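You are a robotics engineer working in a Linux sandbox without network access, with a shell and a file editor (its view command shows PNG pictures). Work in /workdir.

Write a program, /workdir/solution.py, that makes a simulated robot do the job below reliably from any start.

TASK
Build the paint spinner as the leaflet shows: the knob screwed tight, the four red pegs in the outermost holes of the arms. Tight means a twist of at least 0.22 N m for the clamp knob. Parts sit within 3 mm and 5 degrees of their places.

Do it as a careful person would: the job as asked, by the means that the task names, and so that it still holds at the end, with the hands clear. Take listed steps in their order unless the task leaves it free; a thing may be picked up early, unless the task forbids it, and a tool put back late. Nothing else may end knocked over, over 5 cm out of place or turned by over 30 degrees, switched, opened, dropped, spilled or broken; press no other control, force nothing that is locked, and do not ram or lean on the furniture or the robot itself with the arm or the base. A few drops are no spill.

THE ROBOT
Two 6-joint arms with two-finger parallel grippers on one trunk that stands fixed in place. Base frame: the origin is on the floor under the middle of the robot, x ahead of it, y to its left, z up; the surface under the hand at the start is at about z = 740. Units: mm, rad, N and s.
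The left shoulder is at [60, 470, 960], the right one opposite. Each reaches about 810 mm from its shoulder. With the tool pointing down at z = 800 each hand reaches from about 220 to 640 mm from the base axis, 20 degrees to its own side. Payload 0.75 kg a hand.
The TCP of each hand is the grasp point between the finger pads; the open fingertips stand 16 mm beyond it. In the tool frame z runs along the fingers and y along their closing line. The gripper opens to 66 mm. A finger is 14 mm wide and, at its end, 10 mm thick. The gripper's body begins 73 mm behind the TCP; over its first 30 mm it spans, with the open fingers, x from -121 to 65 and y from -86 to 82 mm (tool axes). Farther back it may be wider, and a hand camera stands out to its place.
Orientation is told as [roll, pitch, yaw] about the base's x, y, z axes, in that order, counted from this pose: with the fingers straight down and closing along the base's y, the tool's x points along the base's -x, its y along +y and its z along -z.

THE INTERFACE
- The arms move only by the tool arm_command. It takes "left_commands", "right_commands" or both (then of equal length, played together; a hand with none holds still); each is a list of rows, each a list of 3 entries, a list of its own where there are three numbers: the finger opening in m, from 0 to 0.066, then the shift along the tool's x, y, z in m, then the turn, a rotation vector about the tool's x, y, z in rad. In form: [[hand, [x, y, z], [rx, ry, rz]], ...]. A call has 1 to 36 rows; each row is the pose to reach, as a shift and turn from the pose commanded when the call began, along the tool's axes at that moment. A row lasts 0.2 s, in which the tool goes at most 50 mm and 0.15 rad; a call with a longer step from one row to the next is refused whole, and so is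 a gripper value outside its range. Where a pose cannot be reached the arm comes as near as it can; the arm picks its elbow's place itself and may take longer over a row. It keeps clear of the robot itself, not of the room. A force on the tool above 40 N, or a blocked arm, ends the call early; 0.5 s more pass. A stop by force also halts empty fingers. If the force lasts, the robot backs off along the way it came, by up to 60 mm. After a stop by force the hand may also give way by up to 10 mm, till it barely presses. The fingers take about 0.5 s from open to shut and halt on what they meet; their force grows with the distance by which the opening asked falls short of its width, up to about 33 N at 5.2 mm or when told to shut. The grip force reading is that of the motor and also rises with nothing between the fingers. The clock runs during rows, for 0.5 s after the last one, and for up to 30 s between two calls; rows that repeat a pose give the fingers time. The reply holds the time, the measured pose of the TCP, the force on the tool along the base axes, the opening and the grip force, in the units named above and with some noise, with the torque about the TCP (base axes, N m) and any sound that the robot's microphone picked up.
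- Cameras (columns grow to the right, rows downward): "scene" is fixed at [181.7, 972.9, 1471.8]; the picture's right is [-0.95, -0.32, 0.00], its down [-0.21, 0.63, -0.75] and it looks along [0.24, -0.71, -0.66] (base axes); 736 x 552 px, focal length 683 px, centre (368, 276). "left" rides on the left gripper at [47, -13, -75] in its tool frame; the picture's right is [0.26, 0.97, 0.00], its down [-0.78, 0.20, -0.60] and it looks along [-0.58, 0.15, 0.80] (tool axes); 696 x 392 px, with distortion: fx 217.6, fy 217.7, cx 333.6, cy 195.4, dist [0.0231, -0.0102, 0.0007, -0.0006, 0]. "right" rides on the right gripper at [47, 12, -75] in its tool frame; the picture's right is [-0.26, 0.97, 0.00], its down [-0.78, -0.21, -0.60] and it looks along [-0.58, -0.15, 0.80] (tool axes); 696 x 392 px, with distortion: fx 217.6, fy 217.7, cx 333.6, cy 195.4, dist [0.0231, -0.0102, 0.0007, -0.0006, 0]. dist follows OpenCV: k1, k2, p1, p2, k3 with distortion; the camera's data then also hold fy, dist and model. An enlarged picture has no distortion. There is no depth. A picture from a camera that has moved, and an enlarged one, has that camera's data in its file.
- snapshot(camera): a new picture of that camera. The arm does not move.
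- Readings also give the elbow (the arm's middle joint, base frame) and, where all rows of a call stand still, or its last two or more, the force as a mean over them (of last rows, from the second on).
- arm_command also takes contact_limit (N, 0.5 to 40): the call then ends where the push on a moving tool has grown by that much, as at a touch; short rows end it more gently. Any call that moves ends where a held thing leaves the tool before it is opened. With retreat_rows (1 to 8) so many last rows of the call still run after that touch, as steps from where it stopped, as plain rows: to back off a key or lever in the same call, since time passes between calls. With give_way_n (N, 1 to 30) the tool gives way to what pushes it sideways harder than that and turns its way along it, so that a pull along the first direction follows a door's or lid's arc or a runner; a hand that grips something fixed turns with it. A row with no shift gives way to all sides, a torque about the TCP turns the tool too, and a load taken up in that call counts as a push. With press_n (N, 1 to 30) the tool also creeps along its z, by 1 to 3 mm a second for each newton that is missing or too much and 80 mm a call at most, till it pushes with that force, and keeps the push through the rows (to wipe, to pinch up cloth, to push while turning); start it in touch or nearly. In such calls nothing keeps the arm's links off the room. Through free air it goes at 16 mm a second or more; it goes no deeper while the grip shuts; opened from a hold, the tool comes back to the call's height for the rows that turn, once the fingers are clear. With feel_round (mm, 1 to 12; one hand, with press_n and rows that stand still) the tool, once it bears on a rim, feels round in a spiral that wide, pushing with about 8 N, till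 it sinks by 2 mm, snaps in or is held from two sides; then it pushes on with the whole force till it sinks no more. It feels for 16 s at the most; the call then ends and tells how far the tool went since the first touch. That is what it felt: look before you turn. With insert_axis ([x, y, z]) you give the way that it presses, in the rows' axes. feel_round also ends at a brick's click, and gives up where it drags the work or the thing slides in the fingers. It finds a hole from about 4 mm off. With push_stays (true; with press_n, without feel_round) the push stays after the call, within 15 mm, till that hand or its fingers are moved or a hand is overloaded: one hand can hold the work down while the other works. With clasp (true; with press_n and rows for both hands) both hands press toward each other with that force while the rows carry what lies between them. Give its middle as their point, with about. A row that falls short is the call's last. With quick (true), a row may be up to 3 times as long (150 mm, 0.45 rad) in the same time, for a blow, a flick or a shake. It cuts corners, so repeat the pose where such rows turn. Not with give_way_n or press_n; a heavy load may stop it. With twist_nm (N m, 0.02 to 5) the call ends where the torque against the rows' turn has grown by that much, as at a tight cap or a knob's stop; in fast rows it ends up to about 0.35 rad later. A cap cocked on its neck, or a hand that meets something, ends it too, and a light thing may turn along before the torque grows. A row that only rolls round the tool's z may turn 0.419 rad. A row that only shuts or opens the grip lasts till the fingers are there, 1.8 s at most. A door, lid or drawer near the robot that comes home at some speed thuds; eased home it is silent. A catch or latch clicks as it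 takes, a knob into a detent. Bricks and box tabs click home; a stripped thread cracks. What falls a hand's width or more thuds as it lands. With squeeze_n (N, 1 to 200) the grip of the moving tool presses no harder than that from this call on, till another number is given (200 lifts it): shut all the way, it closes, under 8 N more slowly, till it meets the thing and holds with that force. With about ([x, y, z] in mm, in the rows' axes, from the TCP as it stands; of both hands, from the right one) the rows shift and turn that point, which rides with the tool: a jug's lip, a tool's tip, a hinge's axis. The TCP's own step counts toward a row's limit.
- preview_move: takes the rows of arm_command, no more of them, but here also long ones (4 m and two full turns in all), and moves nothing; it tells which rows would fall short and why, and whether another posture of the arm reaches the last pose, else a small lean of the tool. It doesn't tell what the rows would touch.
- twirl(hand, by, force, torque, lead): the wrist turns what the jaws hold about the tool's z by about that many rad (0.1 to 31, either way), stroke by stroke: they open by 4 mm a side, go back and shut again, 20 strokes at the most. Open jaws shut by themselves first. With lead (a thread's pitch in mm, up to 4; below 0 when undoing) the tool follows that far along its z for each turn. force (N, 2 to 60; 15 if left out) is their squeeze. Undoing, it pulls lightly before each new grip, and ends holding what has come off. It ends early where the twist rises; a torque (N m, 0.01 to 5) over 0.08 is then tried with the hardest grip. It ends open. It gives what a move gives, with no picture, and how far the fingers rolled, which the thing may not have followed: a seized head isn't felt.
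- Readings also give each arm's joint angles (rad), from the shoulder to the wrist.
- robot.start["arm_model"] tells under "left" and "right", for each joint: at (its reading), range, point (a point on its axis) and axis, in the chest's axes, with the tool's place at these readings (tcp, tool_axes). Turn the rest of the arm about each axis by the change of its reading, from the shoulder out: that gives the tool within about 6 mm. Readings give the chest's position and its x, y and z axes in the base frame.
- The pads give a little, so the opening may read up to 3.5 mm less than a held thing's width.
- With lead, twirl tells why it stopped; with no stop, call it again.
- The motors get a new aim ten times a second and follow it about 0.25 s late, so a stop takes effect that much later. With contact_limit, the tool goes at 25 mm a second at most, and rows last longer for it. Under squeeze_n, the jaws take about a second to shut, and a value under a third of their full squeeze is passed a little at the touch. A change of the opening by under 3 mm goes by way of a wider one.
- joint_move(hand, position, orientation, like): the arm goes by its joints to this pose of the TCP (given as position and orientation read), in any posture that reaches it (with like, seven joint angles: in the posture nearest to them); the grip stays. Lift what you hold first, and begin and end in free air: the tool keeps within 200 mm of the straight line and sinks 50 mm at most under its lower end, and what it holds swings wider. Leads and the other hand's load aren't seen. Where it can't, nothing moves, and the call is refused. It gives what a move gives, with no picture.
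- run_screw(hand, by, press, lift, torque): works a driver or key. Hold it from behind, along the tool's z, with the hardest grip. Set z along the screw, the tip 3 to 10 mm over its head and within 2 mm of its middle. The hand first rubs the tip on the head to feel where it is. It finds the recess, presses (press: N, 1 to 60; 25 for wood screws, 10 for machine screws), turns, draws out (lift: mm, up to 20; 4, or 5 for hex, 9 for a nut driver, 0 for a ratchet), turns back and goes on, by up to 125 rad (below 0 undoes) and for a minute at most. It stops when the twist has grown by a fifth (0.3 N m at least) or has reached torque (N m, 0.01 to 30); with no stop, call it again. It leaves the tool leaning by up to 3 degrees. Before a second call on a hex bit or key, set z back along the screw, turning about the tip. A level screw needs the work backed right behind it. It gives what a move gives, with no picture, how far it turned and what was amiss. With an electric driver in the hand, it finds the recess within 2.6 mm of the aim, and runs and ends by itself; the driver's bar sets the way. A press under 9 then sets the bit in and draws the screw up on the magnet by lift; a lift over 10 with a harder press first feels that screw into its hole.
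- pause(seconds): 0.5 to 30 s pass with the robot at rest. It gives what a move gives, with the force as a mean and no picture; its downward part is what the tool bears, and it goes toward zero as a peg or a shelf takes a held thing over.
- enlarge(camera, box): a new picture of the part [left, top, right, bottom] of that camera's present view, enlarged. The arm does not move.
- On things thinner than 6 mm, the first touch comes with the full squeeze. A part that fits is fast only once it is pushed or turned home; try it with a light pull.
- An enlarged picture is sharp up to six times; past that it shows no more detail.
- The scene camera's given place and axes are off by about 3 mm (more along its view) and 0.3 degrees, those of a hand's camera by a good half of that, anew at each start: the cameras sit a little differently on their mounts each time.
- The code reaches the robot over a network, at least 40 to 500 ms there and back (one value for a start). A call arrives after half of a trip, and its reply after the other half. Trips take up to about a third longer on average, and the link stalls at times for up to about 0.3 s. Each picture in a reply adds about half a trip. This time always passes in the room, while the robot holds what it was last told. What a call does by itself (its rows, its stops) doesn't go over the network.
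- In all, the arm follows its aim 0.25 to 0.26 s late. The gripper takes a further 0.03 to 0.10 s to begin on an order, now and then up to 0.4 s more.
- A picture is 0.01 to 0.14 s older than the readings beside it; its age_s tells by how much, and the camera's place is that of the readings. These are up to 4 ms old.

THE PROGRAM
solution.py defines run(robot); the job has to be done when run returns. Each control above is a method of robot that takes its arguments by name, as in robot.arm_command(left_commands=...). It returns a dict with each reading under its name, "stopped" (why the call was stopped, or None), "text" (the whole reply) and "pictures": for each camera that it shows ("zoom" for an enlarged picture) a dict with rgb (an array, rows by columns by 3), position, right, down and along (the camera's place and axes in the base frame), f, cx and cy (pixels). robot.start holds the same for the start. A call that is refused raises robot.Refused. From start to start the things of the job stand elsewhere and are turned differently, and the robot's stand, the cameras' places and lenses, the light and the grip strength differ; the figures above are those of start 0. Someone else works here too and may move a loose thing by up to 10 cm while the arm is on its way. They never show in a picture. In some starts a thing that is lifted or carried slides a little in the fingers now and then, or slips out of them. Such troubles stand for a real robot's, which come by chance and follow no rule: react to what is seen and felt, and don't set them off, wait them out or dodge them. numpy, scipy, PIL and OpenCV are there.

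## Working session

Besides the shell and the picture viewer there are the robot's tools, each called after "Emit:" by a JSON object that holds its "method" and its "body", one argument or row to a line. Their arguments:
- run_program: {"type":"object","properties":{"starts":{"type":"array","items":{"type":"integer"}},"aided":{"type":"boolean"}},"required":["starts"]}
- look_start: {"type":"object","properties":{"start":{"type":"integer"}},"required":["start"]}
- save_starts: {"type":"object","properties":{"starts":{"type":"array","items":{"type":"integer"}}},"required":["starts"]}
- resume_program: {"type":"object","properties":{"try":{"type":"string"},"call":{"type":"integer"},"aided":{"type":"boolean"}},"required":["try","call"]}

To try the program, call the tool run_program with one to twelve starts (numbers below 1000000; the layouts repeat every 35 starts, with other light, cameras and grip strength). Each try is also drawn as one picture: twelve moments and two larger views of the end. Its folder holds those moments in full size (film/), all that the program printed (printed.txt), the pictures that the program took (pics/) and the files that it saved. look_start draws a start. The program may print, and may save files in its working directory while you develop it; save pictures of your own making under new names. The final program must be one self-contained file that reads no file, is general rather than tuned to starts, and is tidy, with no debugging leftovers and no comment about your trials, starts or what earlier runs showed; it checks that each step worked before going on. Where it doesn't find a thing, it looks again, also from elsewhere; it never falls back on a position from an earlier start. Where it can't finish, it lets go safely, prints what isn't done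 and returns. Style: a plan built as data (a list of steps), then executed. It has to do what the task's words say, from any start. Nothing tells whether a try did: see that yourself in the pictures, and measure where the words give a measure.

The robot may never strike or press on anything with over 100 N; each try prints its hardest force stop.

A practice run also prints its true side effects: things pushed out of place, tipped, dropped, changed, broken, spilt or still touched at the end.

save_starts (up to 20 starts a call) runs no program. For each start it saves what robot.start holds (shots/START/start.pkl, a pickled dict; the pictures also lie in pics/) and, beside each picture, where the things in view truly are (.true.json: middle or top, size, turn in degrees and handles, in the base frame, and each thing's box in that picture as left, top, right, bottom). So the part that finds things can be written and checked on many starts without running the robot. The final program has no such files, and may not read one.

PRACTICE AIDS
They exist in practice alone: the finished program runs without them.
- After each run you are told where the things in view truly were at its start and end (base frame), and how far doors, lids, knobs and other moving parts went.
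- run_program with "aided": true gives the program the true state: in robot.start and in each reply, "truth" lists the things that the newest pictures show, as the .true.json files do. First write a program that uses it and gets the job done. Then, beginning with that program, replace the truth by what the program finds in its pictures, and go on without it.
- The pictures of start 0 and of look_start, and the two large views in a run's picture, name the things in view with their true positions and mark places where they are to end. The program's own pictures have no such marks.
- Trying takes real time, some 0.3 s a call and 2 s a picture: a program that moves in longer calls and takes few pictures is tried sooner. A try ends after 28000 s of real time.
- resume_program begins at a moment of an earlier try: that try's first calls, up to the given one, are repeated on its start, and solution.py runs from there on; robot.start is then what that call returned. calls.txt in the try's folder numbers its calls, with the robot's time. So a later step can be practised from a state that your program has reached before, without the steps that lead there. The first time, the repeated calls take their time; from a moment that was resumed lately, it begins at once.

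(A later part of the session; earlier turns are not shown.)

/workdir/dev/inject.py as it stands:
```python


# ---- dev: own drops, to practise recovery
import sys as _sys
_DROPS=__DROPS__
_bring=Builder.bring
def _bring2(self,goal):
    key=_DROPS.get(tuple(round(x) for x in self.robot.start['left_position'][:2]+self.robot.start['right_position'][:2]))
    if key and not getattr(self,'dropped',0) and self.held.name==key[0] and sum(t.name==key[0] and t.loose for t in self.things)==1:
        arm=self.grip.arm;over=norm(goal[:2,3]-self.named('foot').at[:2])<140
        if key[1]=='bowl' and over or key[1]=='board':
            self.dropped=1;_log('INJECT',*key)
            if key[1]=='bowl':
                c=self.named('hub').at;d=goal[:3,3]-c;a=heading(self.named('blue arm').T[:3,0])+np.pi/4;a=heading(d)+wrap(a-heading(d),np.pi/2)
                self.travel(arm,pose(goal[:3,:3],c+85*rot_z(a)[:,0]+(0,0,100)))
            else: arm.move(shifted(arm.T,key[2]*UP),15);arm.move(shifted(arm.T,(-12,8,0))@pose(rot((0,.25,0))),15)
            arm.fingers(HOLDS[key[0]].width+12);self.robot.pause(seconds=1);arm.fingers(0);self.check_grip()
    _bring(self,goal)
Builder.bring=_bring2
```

```bash
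cd /workdir; cat src/m_builder.py
```

```text
# ---------------------------------------------------------------- the steps

TIGHT = 0.35
STROKE = 2.4


@dataclasses.dataclass(frozen=True)
class Seat:
    """A part's place: on which part and where in that one's axes, how far above it the two
    first meet, the ways it may be turned, and what is to be seen of that part if not all of it."""
    part: str
    on: str
    at: tuple
    depth: float
    yaws: tuple = (0.0,)
    sight: str = ""


class Builder(Hands):
    """The steps of the job.  One hand works on the spinner; the other passes it parts and holds the arms still."""

    def __init__(self, robot):
        super().__init__(robot)
        self.worker, self.coming = None, []

    def carry(self, thing, pick, put):
        self.take(thing, pick)
        self.lift()
        self.stand(put)

    def put_aside(self, thing, keep_out, depth=0):
        """Moves a loose part out of the way, to where the working hand can take it later."""
        onward = {grip: cost for grip, cost in any_grip(thing.name, [self.worker]).items() if cost < 0.3}
        _, pick, put = stopover(thing, onward, self.arms, self.but(thing), [] if thing.name == "bowl" else self.coming,
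                                keep_out, HANDOVER * (1, self.worker.sign))
        if not pick.grip or pick.blockers and depth > 1:
            raise Trouble(f"the {thing.name} cannot be put aside")
        if pick.blockers:
            self.clear_for(pick, keep_out, depth + 1)
            self.put_aside(thing, keep_out, depth + 1)
        else:
            self.carry(thing, pick, put)

    def clear_for(self, pick, keep_out=(), depth=0):
        for thing in pick.blockers:
            self.put_aside(thing, [*keep_out, hand_points(pick.grip.arm, pick.tool, pick.grip.opening)], depth)

    def make_room(self):
        """Has the foot stand where both hands reach it, with room round it for the bowl."""
        self.find_lost()
        foot = self.named("foot")
        self.worker = min(self.arms, key=lambda arm: norm(SHOULDER[arm.side] - self.named("bowl").at))
        site, blockers = choose_site(foot, self.worker, self.but(foot))
        self.coming = [Thing("bowl", shifted(site, 22 * UP))]
        fixed = [thing for thing in self.things if not thing.loose] + self.coming
        blockers += [thing for thing in self.but(foot, self.named("bowl"), *blockers)
                     if thing.loose and plan_gap(site[:3, 3], thing.skin) < 260
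                     and cheapest(thing.T, any_grip(thing.name, self.arms), fixed, True).cost > 2.5]
        for thing in sorted(blockers, key=lambda thing: -thing.shape.size):
            self.put_aside(thing, [np.vstack([foot.skin, apply(site, foot.shape.skin)])])
        if norm(site[:2, 3] - foot.at[:2]) > 1:
            self.slide(foot, site[:3, 3])
        else:
            self.find(foot)
        if norm(site[:2, 3] - foot.at[:2]) > 15:
            raise Trouble("the foot is not where it should be")
        foot.T, foot.loose = upright(*foot.at[:2], BOARD_Z), False

    def slide(self, foot, site):
        """Draws the foot over the board by its boss, without bearing down on it."""
        way = np.r_[site[:2] - foot.at[:2], 0]
        pick = cheapest(foot.T, any_grip("foot", self.arms), self.but(foot), way=way)
        if not pick.grip:
            raise Trouble("the foot is out of reach")
        self.clear_for(pick, [np.vstack([foot.skin, foot.skin + way])])
        self.take(foot, pick)
        arm = pick.grip.arm
        goal = arm.T[:3, 3] + np.r_[site[:2] - foot.at[:2], 0]
        for _ in range(int(norm(way) / 10) + 12):
            short = np.r_[goal[:2] - arm.T[:2, 3], 0]
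            if norm(short) < 6:
                break
            ease = np.clip(0.25 * (arm.force[2] + 3), -2, 4) * (arm.T[2, 3] < goal[2] + 4)
            arm.nudge(min(norm(short), 10) * unit(short) + ease * UP)
        self.let_go()
        self.check_resting(foot, self.picture(arm, foot, foot.at))

    def ways_onto(self, seat):
        """The grips that can hold a part on its seat, each with the best way to do so."""
        parent = self.named(seat.on)
        others = [thing for thing in self.but(parent) if thing.name != seat.part or not thing.loose]
        goals = [parent.T @ upright(*seat.at, yaw) for yaw in seat.yaws]
        taste = functools.partial(peg_sight, goals[0][:3, 3], unit(goals[0][:3, 3] - parent.at)) if seat.part == "peg" else None
        ends = seatings(seat.part, goals, self.arms, others, taste)
        if not ends:
            raise Trouble(f"no hand reaches the place of the {seat.part}")
        return ends

    def next_move(self, seat, offers):
        """Which part to pick up for a seat and how, and where to stand it first if no one grip serves at both ends.
        What has fallen into the bowl comes first, while there is most room for the fingers."""
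        picks = {thing: cheapest(thing.T, offers, self.but(thing), True)
                 for thing in self.things if thing.name == seat.part and thing.loose}
        site = self.named(seat.on).at
        for thing in sorted(picks, key=lambda thing: (thing.at[2] < BOARD_Z + 20, picks[thing].cost, norm(thing.at - site))):
            if picks[thing].cost > min(offers.values()) + MOVE_COST:
                cost, first, stop = stopover(thing, offers, self.arms, self.but(thing))
                if cost + MOVE_COST < picks[thing].cost:
                    return thing, first, stop
            if picks[thing].grip:
                return thing, picks[thing], None
        raise Trouble(f"the {seat.part} is out of reach")

    def uncover(self, name):
        """If such a part has fallen into the bowl, turns the crossed arms till a hand can get down to it."""
        under = [thing for thing in self.things if thing.name == name and self.in_bowl(thing.at) and thing.at[2] < BOARD_Z + 50]
        rotor = [thing for thing in self.things if thing.name in ROTOR and not thing.loose]
        for thing in under if self.named("orange arm") in rotor else ():
            for _ in range(6):
                turn = best_turn(thing, self.arms, self.but(thing, *rotor), rotor)
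                if turn is None:
                    break
                if abs(turn) < 0.01:
                    return
                self.push_rotor(np.clip(turn, -0.9, 0.9), rotor)

    def push_rotor(self, turn, rotor):
        """Turns the rotor by pushing on the side of an arm with the shut fingertips."""
        arm, axis, way = self.worker, self.named("blue arm").T, np.sign(turn)
        paths = [[axis @ pose(rot_z(k * np.pi / 2 + a)) @ tool_pose((58, -14.4 * way, 8.5), yaw) @ pose(p=-PAD)
                  for a in np.linspace(-0.17 * way, turn, int(abs(turn) / 0.035) + 6)] for k in range(4) for yaw in (0, np.pi)]
        path = min(paths, key=lambda path: max(arm.strain(T) for T in path[::3] + path[-1:]))
        self.travel(arm, shifted(path[0], 70 * UP))
        arm.fingers(0, squeeze_n=200)
        arm.settle(shifted(path[0], 14 * UP), 1.5, 3)
        arm.settle(path[0], 1.5, 3, 4)
        arm.follow(path)
        arm.move(path[-5], 3)
        arm.move(shifted(arm.T, 60 * UP), 10)
        for thing in rotor:
            thing.T = axis @ pose(rot_z(turn)) @ inv(axis) @ thing.T
        self.look_at_rotor()

    def fit_part(self, seat):
        """Brings a part to its seat."""
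        self.find_lost()
        for _ in range(8):
            self.uncover(seat.part)
            ends = self.ways_onto(seat)
            thing, pick, stop = self.next_move(seat, {grip: end.cost for grip, end in ends.items()})
            if sits(thing.T, self.place_of(seat)):
                thing.T, thing.loose = turned_like(self.place_of(seat), np.eye(4), thing.T, 0.0), False
            elif pick.blockers:
                self.clear_for(pick)
            elif stop:
                self.carry(thing, pick, stop)
            else:
                self.take(thing, pick)
                self.lift()
                self.seat(seat, ends[pick.grip])
            if not thing.loose:
                self.coming = []
                return
        raise Trouble(f"the {seat.part} could not be brought to its place")

    def empty_holes(self, seats):
        """Looks at each hole, from several sides if need be, and for any peg that has come out;
        gives the seats that are empty or, before those, any at which a peg stands askew."""
        middle, unseen, empty, views = self.named("hub").at + 45 * UP, list(seats), [], []
        unsure = [thing for thing in self.things if thing.name == "peg" and (thing.lost or thing.at[2] > middle[2] - 25)]
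        while unseen and len(views) < 4:
            views += self.lookout(middle, views, [self.worker]) or [self.snapshot(self.worker)]
            view = self.closeup(self.worker, middle, 115)
            if self.locate(KNOB_HOME, [view], turn=0.8) is None:
                continue
            for seat in [seat for seat in unseen if view.shows(apply(self.place_of(seat), [20 * UP]))[0]]:
                place = self.place_of(seat)
                if view.redness(place) < 0.2:
                    unseen.remove(seat)
                    empty.append(seat)
                elif unsure:
                    peg = min(unsure, key=lambda peg: norm(peg.at - place[:3, 3]))
                    near = self.closeup(self.worker, apply(place, 15 * UP), 50)
                    if self.seen_on(seat, peg, near, self.recheck(seat, near, place)):
                        unseen.remove(seat)
                        unsure.remove(peg)
        for peg in unsure:
            peg.loose = peg.lost = True
        self.find_lost()
        blocked = [seat for seat in unseen for peg in unsure if norm(peg.at - self.place_of(seat)[:3, 3]) < 30]
        if unseen and not blocked + empty:
            raise Trouble("not all the holes can be made out")
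        return blocked or empty

    def fit_pegs(self, seats):
        """Fills the holes, the most awkward first, till a look shows a peg in each."""
        for _ in range(10):
            empty = self.empty_holes(seats)
            if not empty:
                return
            self.fit_part(max(empty, key=lambda seat: min(end.cost for end in self.ways_onto(seat).values())))
        raise Trouble("the pegs do not stay in")

    def look_at_rotor(self):
        """Measures how the crossed arms stand; they turn freely."""
        arm, hub = self.worker, self.named("hub")
        self.travel(arm, self.over_knob(0.0, 135))
        arm.fingers(WIDE_OPEN)
        if self.locate(KNOB_HOME, [self.closeup(arm, hub.at + 40 * UP, 115)], turn=0.8) is None:
            raise Trouble("the arms are not seen")

    def over_knob(self, roll, height):
        """The working hand straight over the hub, its wrist rolled by this much."""
        at = self.named("hub").at
        return tool_pose(at + height * UP, heading(at - SHOULDER[self.worker.side]) - roll)

    def brake_pose(self):
        """Where the other hand, astride the bowl's wall, stands in the way of the arms, and the way outward
        from there; None if an arm is where the finger has to go."""
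        arm, bowl, options = self.worker.partner, self.named("bowl"), []
        home = heading(SHOULDER[arm.side] - bowl.at)
        for turn, way in itertools.product(np.arange(-0.6, 0.61, 0.075), (-1, 1)):
            tip = apply(bowl.T, 48 * UP) + 84 * rot_z(home + turn)[:, 0]
            T = tool_pose(tip, home + turn + np.pi, 0.67) @ pose(rot_z(way * np.pi / 2)) @ pose(p=(-2.5, -way * 33, -16))
            points = hand_points(arm, T, WIDE_OPEN)
            room = min(self.named(name).gap(points) for name in ("blue arm", "orange arm"))
            options.append((arm.strain(T) + turn ** 2 + (8 / max(room, 0.1)) ** 2 + (way == arm.sign), T, rot_z(home + turn)[:, 0]))
        cost, T, out = min(options, key=lambda option: option[0])
        return (T, out) if cost < 12 else None

    def reach_knob(self, roll):
        """Puts the open fingers round the knob; gives the hand's pose."""
        arm = self.worker
        arm.move(self.over_knob(roll, 110))
        self.locate(KNOB_HOME, [self.closeup(arm, self.named("knob").at, 60)])
        arm.fingers(46)
        arm.settle(self.over_knob(roll, 66), speed=6)
        return self.over_knob(roll, 66)

    def leave_knob(self):
        self.worker.fingers(50, squeeze_n=200)
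        self.worker.move(shifted(self.worker.T, 60 * UP), 10, free=False)

    def make_way_for_brake(self):
        """Turns the rotor by its knob till the other hand can get between the arms."""
        for _ in range(4):
            self.look_at_rotor()
            found = self.brake_pose()
            if found:
                return found
            self.reach_knob(-0.3)
            self.worker.fingers(0, squeeze_n=15)
            self.roll(0.6, 0.04, 3.0)
            self.leave_knob()
        raise Trouble("the other hand cannot reach the arms")

    def roll(self, by, step, sink=0.0, **options):
        """Rolls the working hand about its own axis; gives how far it went."""
        arm, count = self.worker, int(abs(by) / step) + 1
        before = arm.q[5]
        arm.send([[arm.opening / 1000, [0, 0, sink * s / 1000], [0, 0, by * s]] for s in np.arange(1, count + 1) / count], **options)
        return arm.q[5] - before

    def tighten(self):
        """Screws the knob home in strokes while the other hand stops the arms, then pulls it tight."""
        arm, helper, knob, hub = self.worker, self.worker.partner, self.named("knob"), self.named("hub")
        brake, out = self.make_way_for_brake()
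        centre = self.reach_knob(np.clip(wrap(heading(hub.at - SHOULDER[arm.side]) - heading(-out)), -0.9, 0.9) - STROKE / 2)
        helper.fingers(WIDE_OPEN)
        self.travel(helper, shifted(brake, 90 * UP + 150 * out), alone=False)
        helper.move(shifted(brake, 90 * UP + 30 * out), 15)
        helper.settle(shifted(brake, 40 * UP), tries=2)
        helper.settle(brake, 1.0, 3, 5)
        helper.relax()
        try:
            self.screw(centre, brake)
        finally:
            self.leave_knob()
            helper.move(shifted(brake, 60 * UP), 8, free=False)
            helper.move(shifted(brake, 90 * UP + 150 * out), 15)
        knob.T = self.place_of(KNOB_HOME)
        self.look_at_rotor()
        arm.move(self.over_knob(0.0, 95), 15)
        self.check_seated(arm, knob, KNOB_HOME, knob.T)

    def screw(self, centre, brake):
        arm, helper = self.worker, self.worker.partner
        first = arm.joints(centre)[5]

        def regrip(squeeze):
            arm.fingers(46)
            self.roll(first - arm.q[5], 0.4)
            if norm(arm.T[:3, 3] - centre[:3, 3]) > 1.0:
                arm.settle(centre, tries=3)
                arm.relax()
            if abs(helper.T[2, 3] - brake[2, 3]) > 2:
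                helper.nudge(0.5 * (brake[2, 3] - helper.T[2, 3]) * UP)
            arm.fingers(0, squeeze_n=squeeze)
            if abs(arm.width - 33) > 4:
                raise Trouble("the knob is not between the fingers")

        short = 0
        for stroke in range(26):
            regrip(15)
            sink = 3.0 if stroke < 2 else 0.0
            short = short + 1 if self.roll(STROKE, 0.25, sink, twist_nm=0.2) < 1.0 else 0
            if short == 2:
                break
        else:
            raise Trouble("the knob does not come home")
        firm = 0
        for _ in range(6):
            regrip(200)
            self.roll(1.0, 0.03, twist_nm=TIGHT)
            firm = firm + 1 if "torque" in (arm.stopped or "") else 0
            if firm == 2:
                return
        raise Trouble("the knob does not get tight")

    def withdraw(self):
        for arm in self.arms:
            self.park(arm)

    def free_hand(self):
        """Sets down what is still in the fingers; where it comes to rest has to be seen."""
        if not self.held:
            return
        thing, arm = self.held, self.grip.arm
        thing.lost = True
        if arm.fingers(0, squeeze_n=200) < 1.2:
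            thing.T, self.held = arm.T @ self.in_hand, None
            arm.move(shifted(arm.T, 30 * UP), 10)
            return
        tool = turned_like(thing.T, inv(self.in_hand), arm.T, 0.0)
        if arm.T[2, 3] > tool[2, 3] + 30 or not thing.on_bench:
            arm.move(shifted(arm.T, 40 * UP), 3, free=False)
            tool = stopover(thing, any_grip(thing.name, self.arms), self.arms, self.but(thing), held=self.grip)[2].tool
            if tool is None:
                raise Trouble(f"there is no room to set the {thing.name} down")
            self.travel(arm, shifted(tool, 50 * UP), sag=30)
        self.lower(tool, 40, 3)
        self.let_go()

    def give_up(self):
        """Leaves the bench safe: nothing in the fingers and the hands away."""
        for action in (self.free_hand, self.withdraw):
            with contextlib.suppress(Trouble, self.robot.Refused):
                action()


KNOB_HOME = Seat("knob", "orange arm", (0, 0, 12), 0)
PLAN = [
    ("find the parts", Builder.survey),
    ("stand the foot within reach", Builder.make_room),
    ("put the bowl on the foot", Builder.fit_part, Seat("bowl", "foot", (0, 0, 22), 14)),
    ("put the bearing on the spindle", Builder.fit_part, Seat("bearing", "foot", (0, 0, 36), 26, sight="spindle")),
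    ("put the hub on the bearing", Builder.fit_part, Seat("hub", "foot", (0, 0, 40), 22, sight="spindle")),
    ("lay the blue arm on the hub", Builder.fit_part, Seat("blue arm", "hub", (0, 0, 30), 23, (0, np.pi / 2))),
    ("lay the orange arm across it", Builder.fit_part, Seat("orange arm", "blue arm", (0, 0, 0), 17, (np.pi / 2,))),
    ("set the knob on the stud", Builder.fit_part, Seat("knob", "orange arm", (0, 0, 19), 4)),
    ("screw the knob tight", Builder.tighten),
    ("put the pegs in the outermost holes", Builder.fit_pegs,
     [Seat("peg", arm, (x, 0, 1), 11) for arm in ("blue arm", "orange arm") for x in (-92, 92)]),
    ("take the hands away", Builder.withdraw),
]


def run(robot):
    builder = Builder(robot)
    for number, (title, action, *details) in enumerate(PLAN):
        for _ in range(8):
            try:
                builder.free_hand()
                action(builder, *details)
                break
            except (Trouble, robot.Refused) as trouble:
                print(f"{title}: {trouble}")
        else:
            builder.give_up()
            print("not done:", "; ".join(step[0] for step in PLAN[number:]))
            return
```

```bash
cd /workdir; grep -n "def ease_in" -A42 tmp/src_030/l_hands.py; cat dev/tplan.py; cat dev/trace.py; cat dev/rec.py; cat tmp/inject.py; cat dev/mkinject.py
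```

```text
253:    def ease_in(self, seat, target, tool, misses):
254-        """Lowers the held peg into its hole by sight, and tells whether it is in.  It must not bear on the
255-        arm: the rotor tips at a touch, and in falling back it throws out the other pegs."""
256-        arm, peg, bar = self.grip.arm, self.held, self.named(seat.on)
257-        at_rest, outward = target @ inv(pose(p=seat.at)), unit(target[:3, :3] @ seat.at)
258-        spot = fresh_spot(misses, target[:3, 3] - apply(tool, arm.mount[:3, 3]))
259-        arm.fingers(0, squeeze_n=3)
260-        arm.settle(shifted(tool, np.r_[spot, seat.depth + 3]), 0.8, 3, 4)
261-        for slack in np.linspace(1.2, 2.2, 16):
262-            view = self.held_picture()
263-            peg.T = view.tool @ self.in_hand
264-            clear = peg.at[2] - apply(at_rest, seat.at)[2] > seat.depth + 1.5
265-            if clear:
266-                self.measure_held(view)
267-            view.screens = [(peg.shape, peg.T)]
268-            T, support = fit([view], bar.shape, at_rest, TIPPING, self.screens(bar), 4, 0.0, BEARING_UNDER_ARMS)
269-            at_rest = T if clear else at_rest
270-            off, dip = peg.at - apply(T, seat.at), (apply(at_rest, seat.at) - apply(T, seat.at))[2]
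271-            if support < SEEN or dip > slack and off[2] > seat.depth - 2.5:
272-                misses.append(off[:2])
273-                break
274-            if off[2] > seat.depth:
275-                step = np.r_[spot - off[:2], -2.5 * (norm(spot - off[:2]) < slack)]
276-            elif abs(dip) > slack:
277-                step = np.clip(dip, -2, 2) * (UP - 0.7 * outward)
278-            elif off[2] > 2.8:
279-                step = -min(2.8, off[2] - 1.5) * UP
280-            else:
281-                return True
282-            arm.move(shifted(arm.T, step), 1.5)
283-        arm.move(shifted(arm.T, (seat.depth + 6 + dip - off[2]) * UP), 1.5, free=False)
284-        arm.fingers(0, squeeze_n=200)
285-        return False
286-
287-    def seat(self, seat, reach):
288-        """Lines the held part up over its seat by sight, lowers it on and lets go."""
289-        arm, thing, tool, misses = self.grip.arm, self.held, reach.tool, []
290-        turn = pose((inv(self.named(seat.on).T) @ reach.T)[:3, :3])
291-        for _ in range(4):
292-            target, tool = self.line_up(seat, tool, turn)
293-            if (self.ease_in if thing.name == "peg" else self.work_in)(seat, target, tool, misses):
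294-                break
295-            self.lift(max(0.0, tool[2, 3] + seat.depth + 10 - arm.T[2, 3]))
import sys;sys.path.insert(0,'dev')
from lay import *
import sol,pickle,time,re
np.set_printoptions(precision=0,suppress=True,linewidth=200)
class R:pass
def fmt(r): return '%s%d/%.2f(%.1f)'%(r.grip.arm.side[0],r.grip.along,r.grip.lean,r.cost) if r.grip else 'NONE'
class Sim(Builder):
    def __init__(s,k):
        r=R();r.start=pickle.load(open(f'shots/{k}/start.pkl','rb'));super().__init__(r);s.k=k;s.log=[];s.arrows=[]
    def survey(s):
        W=[Thing(n,T,n in HOLDS) for n,T in items(s.k)]
        if not any(t.name=='board' for t in W): W.append(Thing('board',upright(*([t for t in W if t.name=='holder'][0].at[:2]-(105,-290)),746)))
        s.things=W;s.first=[(t.name,t.T.copy()) for t in W];W.append(Thing('leaflet',s.named('board').T@LEAFLET_ON_BOARD))
        for t in W:
            if t.loose: t.T=s.stances(t)[0][0]
    def take(s,t,r): s.held,s.grip,s.pick=t,r.grip,r
    def lift(s,*a):pass
    def find(s,t):pass
    def tighten(s):
        f=s.brake_pose();s.log.append('brake (%.1f)'%(s.worker.partner.strain(f[0]) if f else 99))
    def withdraw(s):pass
    def empty_holes(s,seats): return seats if any(t.loose for t in s.things if t.name=='peg') else []
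    def stand(s,r):
        t=s.held;s.log.append('%s %s %s>%s'%('aside' if s.coming else 'stage',t.name.split()[0],fmt(s.pick),fmt(r)));s.arrows.append((t.at.copy(),r.T[:3,3],(0,0,255) if s.coming else (0,255,255)));t.T=r.T;s.held=None
    def seat(s,seat,r):
        t=s.held;s.log.append('%s %s>%s'%(t.name.split()[0],fmt(s.pick),fmt(r)));t.T=r.T@pose(rot_z(s.k*.4*(t.name=='hub')));t.loose=False;s.held=None
    def slide(s,foot,site):
        p=cheapest(foot.T,any_grip('foot',s.arms),s.but(foot),way=site-foot.at);s.log.append('slide %d %s'%(norm(site-foot.at),fmt(p)));s.arrows.append((foot.at.copy(),site,(255,0,0)));foot.T=pose(p=site)
if __name__=='__main__':
    ims=[]
    for k in map(int,sys.argv[1:]):
        t=time.time();s=Sim(k)
        for title,f,*a in PLAN:
            try: getattr(s,f.__name__)(*a)
            except Trouble as e: s.log.append('FAIL %s'%e);break
        ims.append(drawlay(s.first,str(k),s.arrows));print(k,len(s.log),'%.0fs'%(time.time()-t),'; '.join(l for l in s.log if l.startswith(('FAIL','aside','slide')) or max(map(float,re.findall(r'\(([0-9.]+)\)',l)))>1.9),flush=True)
    sheet(ims)


# ---- dev tracing
np.set_printoptions(precision=1,suppress=True,linewidth=200)
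_T0=_time.time();_depth=[0];_R=[None];_FITS=[]
def _show(x):
    if isinstance(x,Thing): return '%s%s'%(x.name,x.at.round())
    if isinstance(x,Reach): return '%s%d/%.2f(%.1f)@%s'%(x.grip.arm.side[0],x.grip.along,x.grip.lean,x.cost,x.T[:2,3].round()) if x.grip else 'NONE'
    if isinstance(x,Seat): return x.part+str(x.at)
    if isinstance(x,(float,np.floating)): return '%.2f'%x
    if isinstance(x,(bool,np.bool_,int)): return str(x)
    return ''
_OUT=[]
def _log(*a):
    if not _OUT: _OUT.append(open('trace.txt','w'))
    print('%4d %4.0f'%(_R[0].n,_R[0].t),' '*_depth[0],*a,file=_OUT[0],flush=True)
def _wrap(cls,name,after=None):
    f=getattr(cls,name)
    def g(self,*a,**k):
        if not after: _log(name,*[s for s in map(_show,a) if s])
        _depth[0]+=1
        try: r=f(self,*a,**k)
        except Trouble as e:
            if not getattr(e,'told',0): e.told=1;_log('TROUBLE',e)
            raise
        finally: _depth[0]-=1
        if after: _log(name,after(self,r,*a))
        return r
    setattr(cls,name,g)
def _truth(name,at):
    name=name.replace('spindle','foot').replace('collar','bowl');t=[t for t in (_R[0].truth or []) if name.split()[0] in t['name'] and ('holder' in t['name'])==(name=='holder')]
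    if not t: return None
    return min(t,key=lambda t:norm(np.array(t['centre'][:2])-at[:2]))
def _err(name,T):
    t=_truth(name,T[:3,3])
    if not t or name in('board','leaflet'): return ''
    c=apply(T,(0,0,SHAPES[name.replace('collar','bowl')].skin[:,2].max()/2))
    return 'err%s t%.0f'%(c-t['centre'],t['tilt'])
_fit=fit
def fit(views,shape,guess,*a,**k):
    T,s=_fit(views,shape,guess,*a,**k);name=([n for n in SHAPES if SHAPES[n] is shape] or ['?'])[0]
    _FITS.append((_R[0].n,name,guess,T,s,[getattr(v,'n',0) for v in views]))
    if _VERB[0] and name!='?': _log('  fit',name,'%.2f'%s,'d',T[:3,3]-guess[:3,3],'tilt %.1f'%np.degrees(angle(T[:3,2],UP)),_err(name,T))
    return T,s
_VERB=[0];_vinit=View.__init__
def _vi(self,*a): _vinit(self,*a);self.n=_R[0].n
View.__init__=_vi
for _n in('find','take','stand','seat','put_aside','slide','fit_part','tighten','make_room','look_at_rotor','check_seated','screw','line_up','empty_holes','free_hand','ease_in','lookout','push_rotor'): _wrap(Builder,_n)
def _surveyed(s,r):
    _VERB[0]=1;_pk.dump([(a.offsets,a.flex,a.mount) for a in s.arms],open('calib.pkl','wb'))
    return 'cpu %.0f '%_time.process_time()+' '.join(map(_show,s.things))
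_wrap(Builder,'survey',_surveyed)
_sits=sits
def sits(T,target):
    r=_sits(T,target);_log('sits',r,(inv(target)@T)[:3,3],'tilt %.1f'%np.degrees(angle(T[:3,2],target[:3,2])));return r
_wrap(Builder,'lower',lambda s,r,tool,*a:'off %s F %s w %.1f'%(s.grip.arm.T[:3,3]-tool[:3,3],s.grip.arm.force,s.grip.arm.width))
_wrap(Builder,'roll',lambda s,r,by,*a:'%.2f of %.2f M %s z %.1f %s'%(r,by,s.worker.reply[s.worker.side+'_moment'][2],s.worker.T[2,3],(s.worker.stopped or '')[:20]))
_wrap(Builder,'seen_on',lambda s,r,seat,thing,view,target:'%s colour %.2f'%(r,view.redness(target)))
_move=Arm.move
def _mv(self,goal,speed=30.0,free=True):
    T0=self.T;_move(self,goal,speed,free)
    if speed==1.5: _log('   step',goal[:3,3]-T0[:3,3],'went',self.T[:3,3]-T0[:3,3],'w %.1f'%self.width)
Arm.move=_mv
PLAN=[(t,getattr(Builder,f.__name__),*a) for t,f,*a in PLAN]
_run=run
def run(robot):
    _R[0]=robot=Recorder(robot)
    try: _run(robot)
    except Exception: print(_tb.format_exc()[-900:]);_log(_tb.format_exc())
    finally: _log('END cpu %.0f real %.0f rss %d'%(_time.process_time(),_time.time()-_T0,__import__('resource').getrusage(0).ru_maxrss/1000));robot.save();_pk.dump(_FITS,open('fits.pkl','wb'))


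# ---- dev recorder; REPLAY=(folder, n) repeats the first n replies of that try (use with resume_program call=n)
import pickle as _pk, traceback as _tb, time as _time, os as _os
REPLAY=None
def _pack(r): return dict(r,pictures={c:dict(p,rgb=cv2.imencode('.png',p['rgb'],[cv2.IMWRITE_PNG_COMPRESSION,1])[1]) for c,p in (r.get('pictures') or {}).items()})
def _unpack(r): return dict(r,pictures={c:dict(p,rgb=cv2.imdecode(p['rgb'],1) if p['rgb'].ndim<3 else p['rgb']) for c,p in (r.get('pictures') or {}).items()})
def _read(path):
    for p in [path]+[path+str(k) for k in range(1,40)]:
        if not _os.path.exists(p): return
        f=open(p,'rb')
        while True:
            try: x=_pk.load(f)
            except EOFError: break
            yield from (x if isinstance(x,list) else [x])
class Recorder:
    def __init__(s,robot):
        s.r=robot;s.Refused=robot.Refused;s.warned=False;s.start=robot.start;s.upto=0;s.part=0;s.t=0
        if REPLAY: s.old=_read(f'/workdir/runs/{REPLAY[0]}/log.pkl');s.upto=REPLAY[1];s.start=_unpack(next(s.old)[2])
        s.f=open('log.pkl','wb');_pk.dump(('start',{},_pack(s.start)),s.f);s.n=0;s.truth=s.start.get('truth')
    def __getattr__(s,name):
        def call(**kw):
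            if s.n<s.upto:
                n,k,r=next(s.old);r=_unpack(r)
                if (n!=name or sorted(k)!=sorted(kw)) and not s.warned: s.warned=True;print('REPLAY MISMATCH at',s.n+1,n,name)
                for key in kw:
                    if key.endswith('_commands') and key in k: kw[key][:]=k[key]
                kw=k
            else: r=getattr(s.r,name)(**kw)
            s.n+=1;_pk.dump((name,kw,_pack(r)),s.f);s.t=r.get('time_s',s.t)
            if s.f.tell()>30e6: s.f.close();s.part+=1;s.f=open('log.pkl%d'%s.part,'wb')
            if r.get('truth'): s.truth=r['truth']
            return r
        return call
    def save(s): s.f.close()


# ---- dev: own drops, to practise recovery
import sys as _sys
_DROPS={(349, 62, 339, -244): ('peg', 'bowl', 0), (377, 400, 352, -34): ('peg', 'board', 60), (349, 58, 389, -211): ('peg', 'bowl', 0), (444, 335, 345, -80): ('peg', 'board', 60)}
_bring=Builder.bring
def _bring2(self,goal):
    key=_DROPS.get(tuple(round(x) for x in self.robot.start['left_position'][:2]+self.robot.start['right_position'][:2]))
    if key and not getattr(self,'dropped',0) and self.held.name==key[0] and sum(t.name==key[0] and t.loose for t in self.things)==1:
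        arm=self.grip.arm;over=norm(goal[:2,3]-self.named('foot').at[:2])<140
        if key[1]=='bowl' and over or key[1]=='board':
            self.dropped=1;_log('INJECT',*key)
            if key[1]=='bowl':
                c=self.named('hub').at;d=goal[:3,3]-c;a=heading(self.named('blue arm').T[:3,0])+np.pi/4;a=heading(d)+wrap(a-heading(d),np.pi/2)
                self.travel(arm,pose(goal[:3,:3],c+85*rot_z(a)[:,0]+(0,0,100)))
            else: arm.move(shifted(arm.T,key[2]*UP),15);arm.move(shifted(arm.T,(-12,8,0))@pose(rot((0,.25,0))),15)
            arm.fingers(HOLDS[key[0]].width+12);self.robot.pause(seconds=1);arm.fingers(0);self.check_grip()
    _bring(self,goal)
Builder.bring=_bring2
import pickle,sys
D={}
for a in sys.argv[1:]:
    k,name,where,h=a.split(':');s=pickle.load(open(f'/workdir/shots/{k}/start.pkl','rb'))
    D[tuple(round(x) for x in list(s['left_position'][:2])+list(s['right_position'][:2]))]=(name,where,int(h))
open('/workdir/tmp/inject.py','w').write(open('/workdir/dev/inject.py').read().replace('__DROPS__',repr(D)));print(D)
```

```bash
cd /workdir; cat src/h_calibration.py; cat dev/tbowl.py; cat dev/tdry.py; cat dev/tdry2.py; cat dev/an.py; cat build.py; df -h /workdir | tail -1; du -sh runs
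```

```text
# ---------------------------------------------------------------- calibration

# Planes on which pictures are flattened for matching: corner, two axes and size.
PLANES = [(np.array([150.0, -850, BOARD_Z]), np.array([1.0, 0, 0]), np.array([0, 1.0, 0]), (620, 1700)),
          (np.array([610.0, -260, 690]), np.array([0.59, 0, 0.81]), np.array([0, 1.0, 0]), (430, 860))]


def features(view, plane):
    """A view's features: rays (camera axes), places on the plane, descriptors, and which are on bare board."""
    corner, a, b, size = plane
    grid = np.float32(corner + np.arange(size[0])[None, :, None] * a) + np.float32(np.arange(size[1])[:, None, None] * b)
    farthest = min(620, abs((corner - view.eye) @ np.cross(a, b)) / 0.35)
    usable = view.shows(grid, 7) & (view.distance(grid) < farthest)
    x, y, w, h = cv2.boundingRect(usable.astype(np.uint8))
    if min(w, h) < 40:
        return None
    window = np.s_[y:y + h, x:x + w]
    colour = cv2.remap(view.rgb, view.project(grid[window]).astype(np.float32), None, cv2.INTER_CUBIC)
    flat = cv2.cvtColor(colour, cv2.COLOR_RGB2GRAY)
    sift = cv2.SIFT_create(contrastThreshold=0.012, edgeThreshold=7, enable_precise_upscale=True)
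    found = {k.pt: k for k in sift.detect(flat, usable[window].astype(np.uint8)) if 3 < k.size < 22}
    keys = sorted(found.values(), key=lambda k: -k.response)[:900]
    if len(keys) < 8:
        return None
    for key in keys:
        key.angle = 0
    keys, descriptors = sift.compute(flat, keys)
    places = np.array([corner + (k.pt[0] + x) * a + (k.pt[1] + y) * b for k in keys])
    rays = (places - view.eye) @ view.T[:3, :3]
    descriptors = np.sqrt(descriptors / descriptors.sum(1, keepdims=True))
    bare = cv2.blur(1.0 * (likeness(colour, view.brightness, KINDS["board"].colour) > 0.4), (25, 25)) > 0.8
    on_board = np.array([bare[int(k.pt[1]), int(k.pt[0])] and k.size < 10 and a[2] == 0 for k in keys])
    return rays / np.linalg.norm(rays, axis=1, keepdims=True), places, descriptors, on_board


def ray_gap(eye_a, ray_a, eye_b, ray_b):
    """By what angle two rays miss each other, and where they come nearest."""
    base = eye_b - eye_a
    normal_a, normal_b = np.cross(base, ray_a), np.cross(base, ray_b)
    gap = (normal_a * ray_b).sum(-1) / np.sqrt((normal_a ** 2 + normal_b ** 2).sum(-1) + 1e-9)
    cos = (ray_a * ray_b).sum(-1)
    reach = ((base * ray_a).sum(-1) - cos * (base * ray_b).sum(-1)) / (1 - cos ** 2 + 1e-9)
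    return gap, eye_a + reach[..., None] * ray_a


def matches(views, tolerance):
    """Pairs of rays to the same feature: two view numbers, two rays and 'on the board' a row."""
    rows = []
    for plane in PLANES:
        found = [(k, f) for k, f in enumerate(features(view, plane) for view in views) if f]
        for (i, (rays_i, at_i, desc_i, flat_i)), (j, (rays_j, at_j, desc_j, _)) in itertools.combinations(found, 2):
            unlike = np.sqrt(np.maximum(2 - 2 * desc_i @ desc_j.T, 0))
            unlike[np.linalg.norm(at_i[:, None] - at_j, axis=2) > 150] = 0.75
            best = unlike.argmin(1)
            first, second = np.partition(unlike, 1, axis=1)[:, :2].T
            good = (first < 0.8 * second) & (first < 0.5) & (unlike.argmin(0)[best] == np.arange(len(best)))
            a, b = rays_i[good], rays_j[best[good]]
            gap, _ = ray_gap(views[i].eye, a @ views[i].T[:3, :3].T, views[j].eye, b @ views[j].T[:3, :3].T)
            if (abs(gap) < tolerance).sum() >= 4:
                rows.append(np.c_[np.tile([i, j], (len(a), 1)), a, b, flat_i[good]][abs(gap) < tolerance])
    return np.vstack(rows) if rows else np.zeros((0, 9))


def mount_by_fingers(views):
    """Where a hand's camera sits, from the edges of the open fingers in its views."""
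    (z, x0, x1, inner, outer), (root, r0, r1, root_inner, root_outer) = FINGER[:2]
    corners = [(r0, root_inner, root), (x0, inner, z), (x1, inner, z), (x1, outer, z), (r1, root_outer, root)]
    fingers = [[(x, way * (WIDE_OPEN / 2 + y), z) for x, y, z in corners] for way in (-1, 1)]
    shape = Shape(lines=[line for finger in fingers for line in zip(finger, finger[1:])])
    view = views[0].unmasked()
    view.rgb = np.median([v.rgb for v in views], axis=0)
    T, support = fit([view], shape, view.tool, (2, 2, 2.5, 0.002, 0.002, 0.002), reach=4)
    return inv(T) @ view.T if support > 0.6 else view.arm.given_mount


def calibrate(arms, views):
    """Fits joint offsets, flex and camera mounts so that matched rays meet; tells whether they do."""
    mounts = [mount_by_fingers([view for view in views if view.arm is arm]) for arm in arms]
    pairs = matches(views, 0.15)
    if len(pairs) < 200:
        return False
    i, j = pairs[:, 0].astype(int), pairs[:, 1].astype(int)
    pair = i * len(views) + j
    flat = pairs[:, 8] > 0
    weight = np.r_[np.minimum(1, np.sqrt(25 / np.bincount(pair)[pair])), np.ones(flat.sum())]
    spread = np.r_[np.tile([0.02, 0.012, 0.012, 0.05, 0.04, 0.04, 0.3, 0.25, 0.6, 0.003, 0.003, 0.003,
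                            0.02, 0.02, 0.03, 0.03], 2), np.tile([0.25] * 3 + [0.0008] * 3, len(views))]

    def rays(x):
        x = x * spread
        for arm, mount, own in zip(arms, mounts, x[:32].reshape(2, 16)):
            arm.offsets, arm.mount = own[:6], nudged(pose(p=PAD), own[6:12]) @ pose(p=-PAD) @ mount
            arm.flex = np.r_[0, own[12:], 0]
        T = np.array([nudged(view.arm.pose_at(view.q), own) @ view.arm.mount
                      for view, own in zip(views, x[32:].reshape(-1, 6))])
        return (T[i, :3, 3], np.einsum("nab,nb->na", T[i, :3, :3], pairs[:, 2:5]),
                T[j, :3, 3], np.einsum("nab,nb->na", T[j, :3, :3], pairs[:, 5:8]))

    def misses(x):
        eye_a, ray_a, eye_b, ray_b = rays(x)
        spot = eye_a[flat] + ray_a[flat] * (BOARD_Z - eye_a[flat, 2:]) / np.minimum(ray_a[flat, 2:], -0.1)
        sight, across = spot - eye_b[flat], np.cross(ray_b[flat], np.cross(ray_b[flat], (eye_a - eye_b)[flat]))
        off_board = (sight * across).sum(1) / (np.linalg.norm(sight, axis=1) * np.linalg.norm(across, axis=1) + 1e-9)
        return np.r_[ray_gap(eye_a, ray_a, eye_b, ray_b)[0], off_board / 1.7] / 0.0015

    x = np.zeros(len(spread))
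    for scale in (30, 15, 8, 4, 2.5, 1.5, 1.5, 1.2, 1.2, 1.2):
        miss = misses(x)
        J = np.array([misses(x + step) - miss for step in 1e-3 * np.eye(len(x))]).T / 1e-3
        w = weight ** 2 / (1 + (miss / scale) ** 2) / max(1, scale / 2) ** 2
        x = x - np.linalg.solve(J.T @ (w[:, None] * J) + np.eye(len(x)), J.T @ (w * miss) + x)
    agree = abs(misses(x)) < 2
    for view in views:
        view.place()
    return agree.sum() > 150 and agree.mean() > 0.4
import sys;sys.path.insert(0,'dev')
from tplan import *
np.set_printoptions(precision=1,suppress=True,linewidth=200)
def world(c,yaw,npegs=3):
    s=Sim(11);s.survey();s.things=[t for t in s.things if t.name in('board','leaflet','holder')];s.worker=s.arms[0]
    s.things+=[Thing('foot',upright(*c,746)),Thing('bowl',upright(*c,768)),Thing('hub',upright(*c,786,yaw)),Thing('blue arm',upright(*c,816,yaw)),Thing('orange arm',upright(*c,816,yaw+np.pi/2)),Thing('knob',upright(*c,828))]
    s.things+=[Thing('peg',upright(*(np.array(c)+92*rot_z(yaw+k*np.pi/2)[:2,0]),817)) for k in range(1,1+npegs)]
    return s
if __name__=='__main__':
    s=world((475,189),np.radians(55),3);peg=Thing('peg',upright(453,276,771),True);s.things.append(peg)
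    for g in any_grip('peg',s.arms[:1]):
        best=[]
        for yaw in np.arange(24)*np.pi/12:
            tool=peg.T@pose(rot_z(yaw))@g.on_part();P=hand_points(g.arm,tool,g.opening)
            for nm,Q in(('at',P),('up',np.vstack([P[::3]+25*UP,P[::3]+50*UP]))):
                gaps={t.name:t.gap(Q) for t in s.but(peg)};k=min(gaps,key=gaps.get)
                if nm=='at': e=[round(gaps[k],1),k,round(yaw,2),round(g.arm.strain(tool),1)]
                else: e+=[round(gaps[k],1),k]
            best.append(e)
        print(g.lean,max(best,key=lambda e:min(e[0],e[4])))
from an import *
import sol
r=Run('028_start3');B=r.B
tr=open(r.dir+'/trace.txt').read().splitlines()
print('\n'.join(l[:110] for l in tr[234:256]))
def last(name,n,least=.6): return [f for f in r.F if f[1]==name and f[0]<=n and f[4]>least][-1][3]
def world(n):
    o=last('orange arm',568);c=o[:3,3];yaw=heading(o[:3,0])
    return [Thing('board',upright(440,0,746)),Thing('foot',upright(c[0],c[1],746)),Thing('bowl',upright(c[0],c[1],768)),Thing('hub',upright(c[0],c[1],786,yaw)),
      Thing('blue arm',upright(*c[:2],816,heading(last('blue arm',n)[:3,0]))),Thing('orange arm',upright(*c[:2],816,yaw)),Thing('knob',upright(*c[:2],828))]
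seats=PLAN[-2][2]
for n in range(568,641):
    if r.L[n][0] in('enlarge','snapshot'):
        B.things=world(640);v=r.view(n);out=[]
        for s in seats:
            pl=B.place_of(s)
            if v.shows(apply(pl,[20*UP]))[0]:
                t=r.truth(n,'peg',pl[:3,3]+20*UP);d=norm(np.array(t['centre'])-pl[:3,3]-20*UP)
                peg=Thing('peg',pl,True);B.things.append(peg);tg=B.recheck(s,v,pl)
                T,q=fit([v],peg.shape,tg,IN_ITS_HOLE,B.screens(peg),2)
                out.append('%s%d d%.0f sup %.2f col %.2f %s %s'%(s.on[0],s.at[0],d,q,v.has_colour('peg',T),(inv(tg)@T)[:3,3],B.seen_on(s,peg,v,tg)))
        if out: print(n,r.L[n][0][:4],' | '.join(out))
from an import *
import sol
r=Run('028_start9');B=r.B
def last(name,n,least=.6): return [f for f in r.F if f[1]==name and f[0]<=n and f[4]>least][-1][3]
def world(n):
    o=last('orange arm',519);c=o[:3,3];yaw=heading(o[:3,0])
    return [Thing('board',upright(440,0,746)),Thing('foot',upright(c[0],c[1],746)),Thing('bowl',upright(c[0],c[1],768)),Thing('hub',upright(c[0],c[1],786,yaw)),
      Thing('blue arm',upright(*c[:2],816,heading(last('blue arm',n)[:3,0]))),Thing('orange arm',upright(*c[:2],816,yaw)),Thing('knob',upright(*c[:2],828))]
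seats=PLAN[-2][2]
for n in range(548,len(r.L)):
    if r.L[n][0] in('enlarge','snapshot'):
        B.things=world(552);v=r.view(n);out=[]
        for s in seats:
            pl=B.place_of(s)
            if v.shows(apply(pl,[20*UP]))[0]:
                t=r.truth(n,'peg',pl[:3,3]+20*UP);d=norm(np.array(t['centre'])-pl[:3,3]-20*UP)
                peg=Thing('peg',pl,True);B.things.append(peg);tg=B.recheck(s,v,pl)
                T,q=fit([v],peg.shape,tg,IN_ITS_HOLE,B.screens(peg),2)
                out.append('%s%d d%.0f t%d sup %.2f col %.2f %s'%(s.on[0],s.at[0],d,t['tilt'],q,v.has_colour('peg',T),B.seen_on(s,peg,v,tg)))
        if out: print(n,r.L[n][0][:4],' | '.join(out))
# stubbed run of ease_in / empty_holes / free_hand
B.things=world(552);arm=B.worker=B.arms[0];s=seats[0]
peg=Thing('peg',last('peg',540),True);B.things.append(peg);B.held=peg;B.grip=Grip(arm,'peg',0,0.)
v=r.view(540);B.in_hand=inv(v.tool)@peg.T;tg=B.locate(s,[v]);tool=tg@inv(B.in_hand)
pics=iter([540,540]+[548]*20)
B.held_picture=lambda:r.view(next(pics))
Arm.fingers=lambda s,*a,**k:s.width;Arm.settle=lambda *a:None;Arm.move=lambda s,g,*a,**k:print('move',g[:3,3]-s.T[:3,3]);Arm.follow=lambda *a:None;Arm.resync=Arm.relax=lambda s:None
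m=[];print(B.ease_in(s,tg,tool,m),m)
B.lower=lambda *a:None;B.free_hand();print(peg.at,peg.lost)
peg.T=B.place_of(s);peg.lost=False
snap=[n for n in range(553,len(r.L)) if r.L[n][0]=='snapshot'];print(snap)
B.snapshot=lambda a:r.view(snap[-1]);B.closeup=lambda *a:r.view(snap[-1])
t=time.time()
try: print([x.on+str(x.at) for x in B.empty_holes(seats)],peg.loose,peg.at)
except Trouble as e: print(e)
print(time.time()-t)
import sys;sys.path.insert(0,'/workdir/dev')
from sol import *
import pickle,os,time,glob
from tfit import draw,sheet
np.set_printoptions(precision=1,suppress=True,linewidth=200)
class R:pass
exec(open('/workdir/dev/rec.py').read())
class Run:
    def __init__(s,name):
        s.dir=d=glob.glob(f'/workdir/runs/{name}')[0];s.L=list(_read(d+'/log.pkl'));s.F=pickle.load(open(d+'/fits.pkl','rb')) if os.path.exists(d+'/fits.pkl') else []
        r=R();r.start=_unpack(s.L[0][2]);s.B=Builder(r);s.A={a.side:a for a in s.B.arms}
        if not os.path.exists(d+'/calib.pkl'):
            V=[s.view(i) for i in range(1,38) if s.L[i][0]=='snapshot'][:16];calibrate(s.B.arms,V);pickle.dump([(a.offsets,a.flex,a.mount) for a in s.B.arms],open(d+'/calib.pkl','wb'))
        for a,c in zip(s.B.arms,pickle.load(open(d+'/calib.pkl','rb'))): a.offsets,a.flex,a.mount=c
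    def at(s,i):
        j=max(k for k in range(i+1) if 'left_position' in s.L[k][2])
        for a in s.A.values(): a.read(s.L[j][2])
    def view(s,i):
        s.at(i);n,k,r=s.L[i];return View(list(_unpack(r)['pictures'].values())[0],s.A[k['camera']])
    def truth(s,i,name,at):
        t=[t for t in s.L[i][2].get('truth',[]) if name.split()[0] in t['name'] and ('holder' in t['name'])==(name=='holder') and ('board' in t['name'])==(name=='board')]
        return min(t,key=lambda t:norm(np.array(t['centre'])-at)) if t else None
    def fits(s,a,b,names=None,least=0):
        for n,name,g,T,q,v in s.F:
            if a<=n<=b and name in KINDS and (not names or name in names) and q>=least:
                c=apply(T,(0,0,SHAPES[name].skin[:,2].max()/2));t=s.truth(n,name,c)
                print(n,name,'%.2f'%q,'d',T[:3,3]-g[:3,3],'tilt %.1f'%np.degrees(angle(T[:3,2],UP)),*(['err',c-t['centre'],'t',t['tilt']] if t else []),len(v))
    def pic(s,i,name=None,k=-1,which=3,size=(696,392)):
        f=[x for x in s.F if x[0]==i and (name is None or x[1]==name)];f=[f[k]] if name else list({x[1]:x for x in sorted(f,key=lambda x:x[4])}.values())
        im=draw(s.view(i),[(SHAPES[x[1]],x[which],()) for x in f],size);cv2.putText(im,str(i),(4,16),0,.55,(0,255,255),2);return im
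#!/usr/bin/env python3
"""build.py [dev files...]: concatenates src/*.py (+ dev files) into solution.py; also writes dev/sol.py (src only) for imports"""
import sys,glob
s=''.join(open(f).read() for f in sorted(glob.glob('/workdir/src/*.py')))
open('/workdir/dev/sol.py','w').write(s)
open('/workdir/solution.py','w').write(s+''.join('\n'+open(f).read() for f in sys.argv[1:]))
compile(open('/workdir/solution.py').read(),'solution.py','exec')
/dev/vda        252G  3.5G   78G   5% /
2.0G	runs
```

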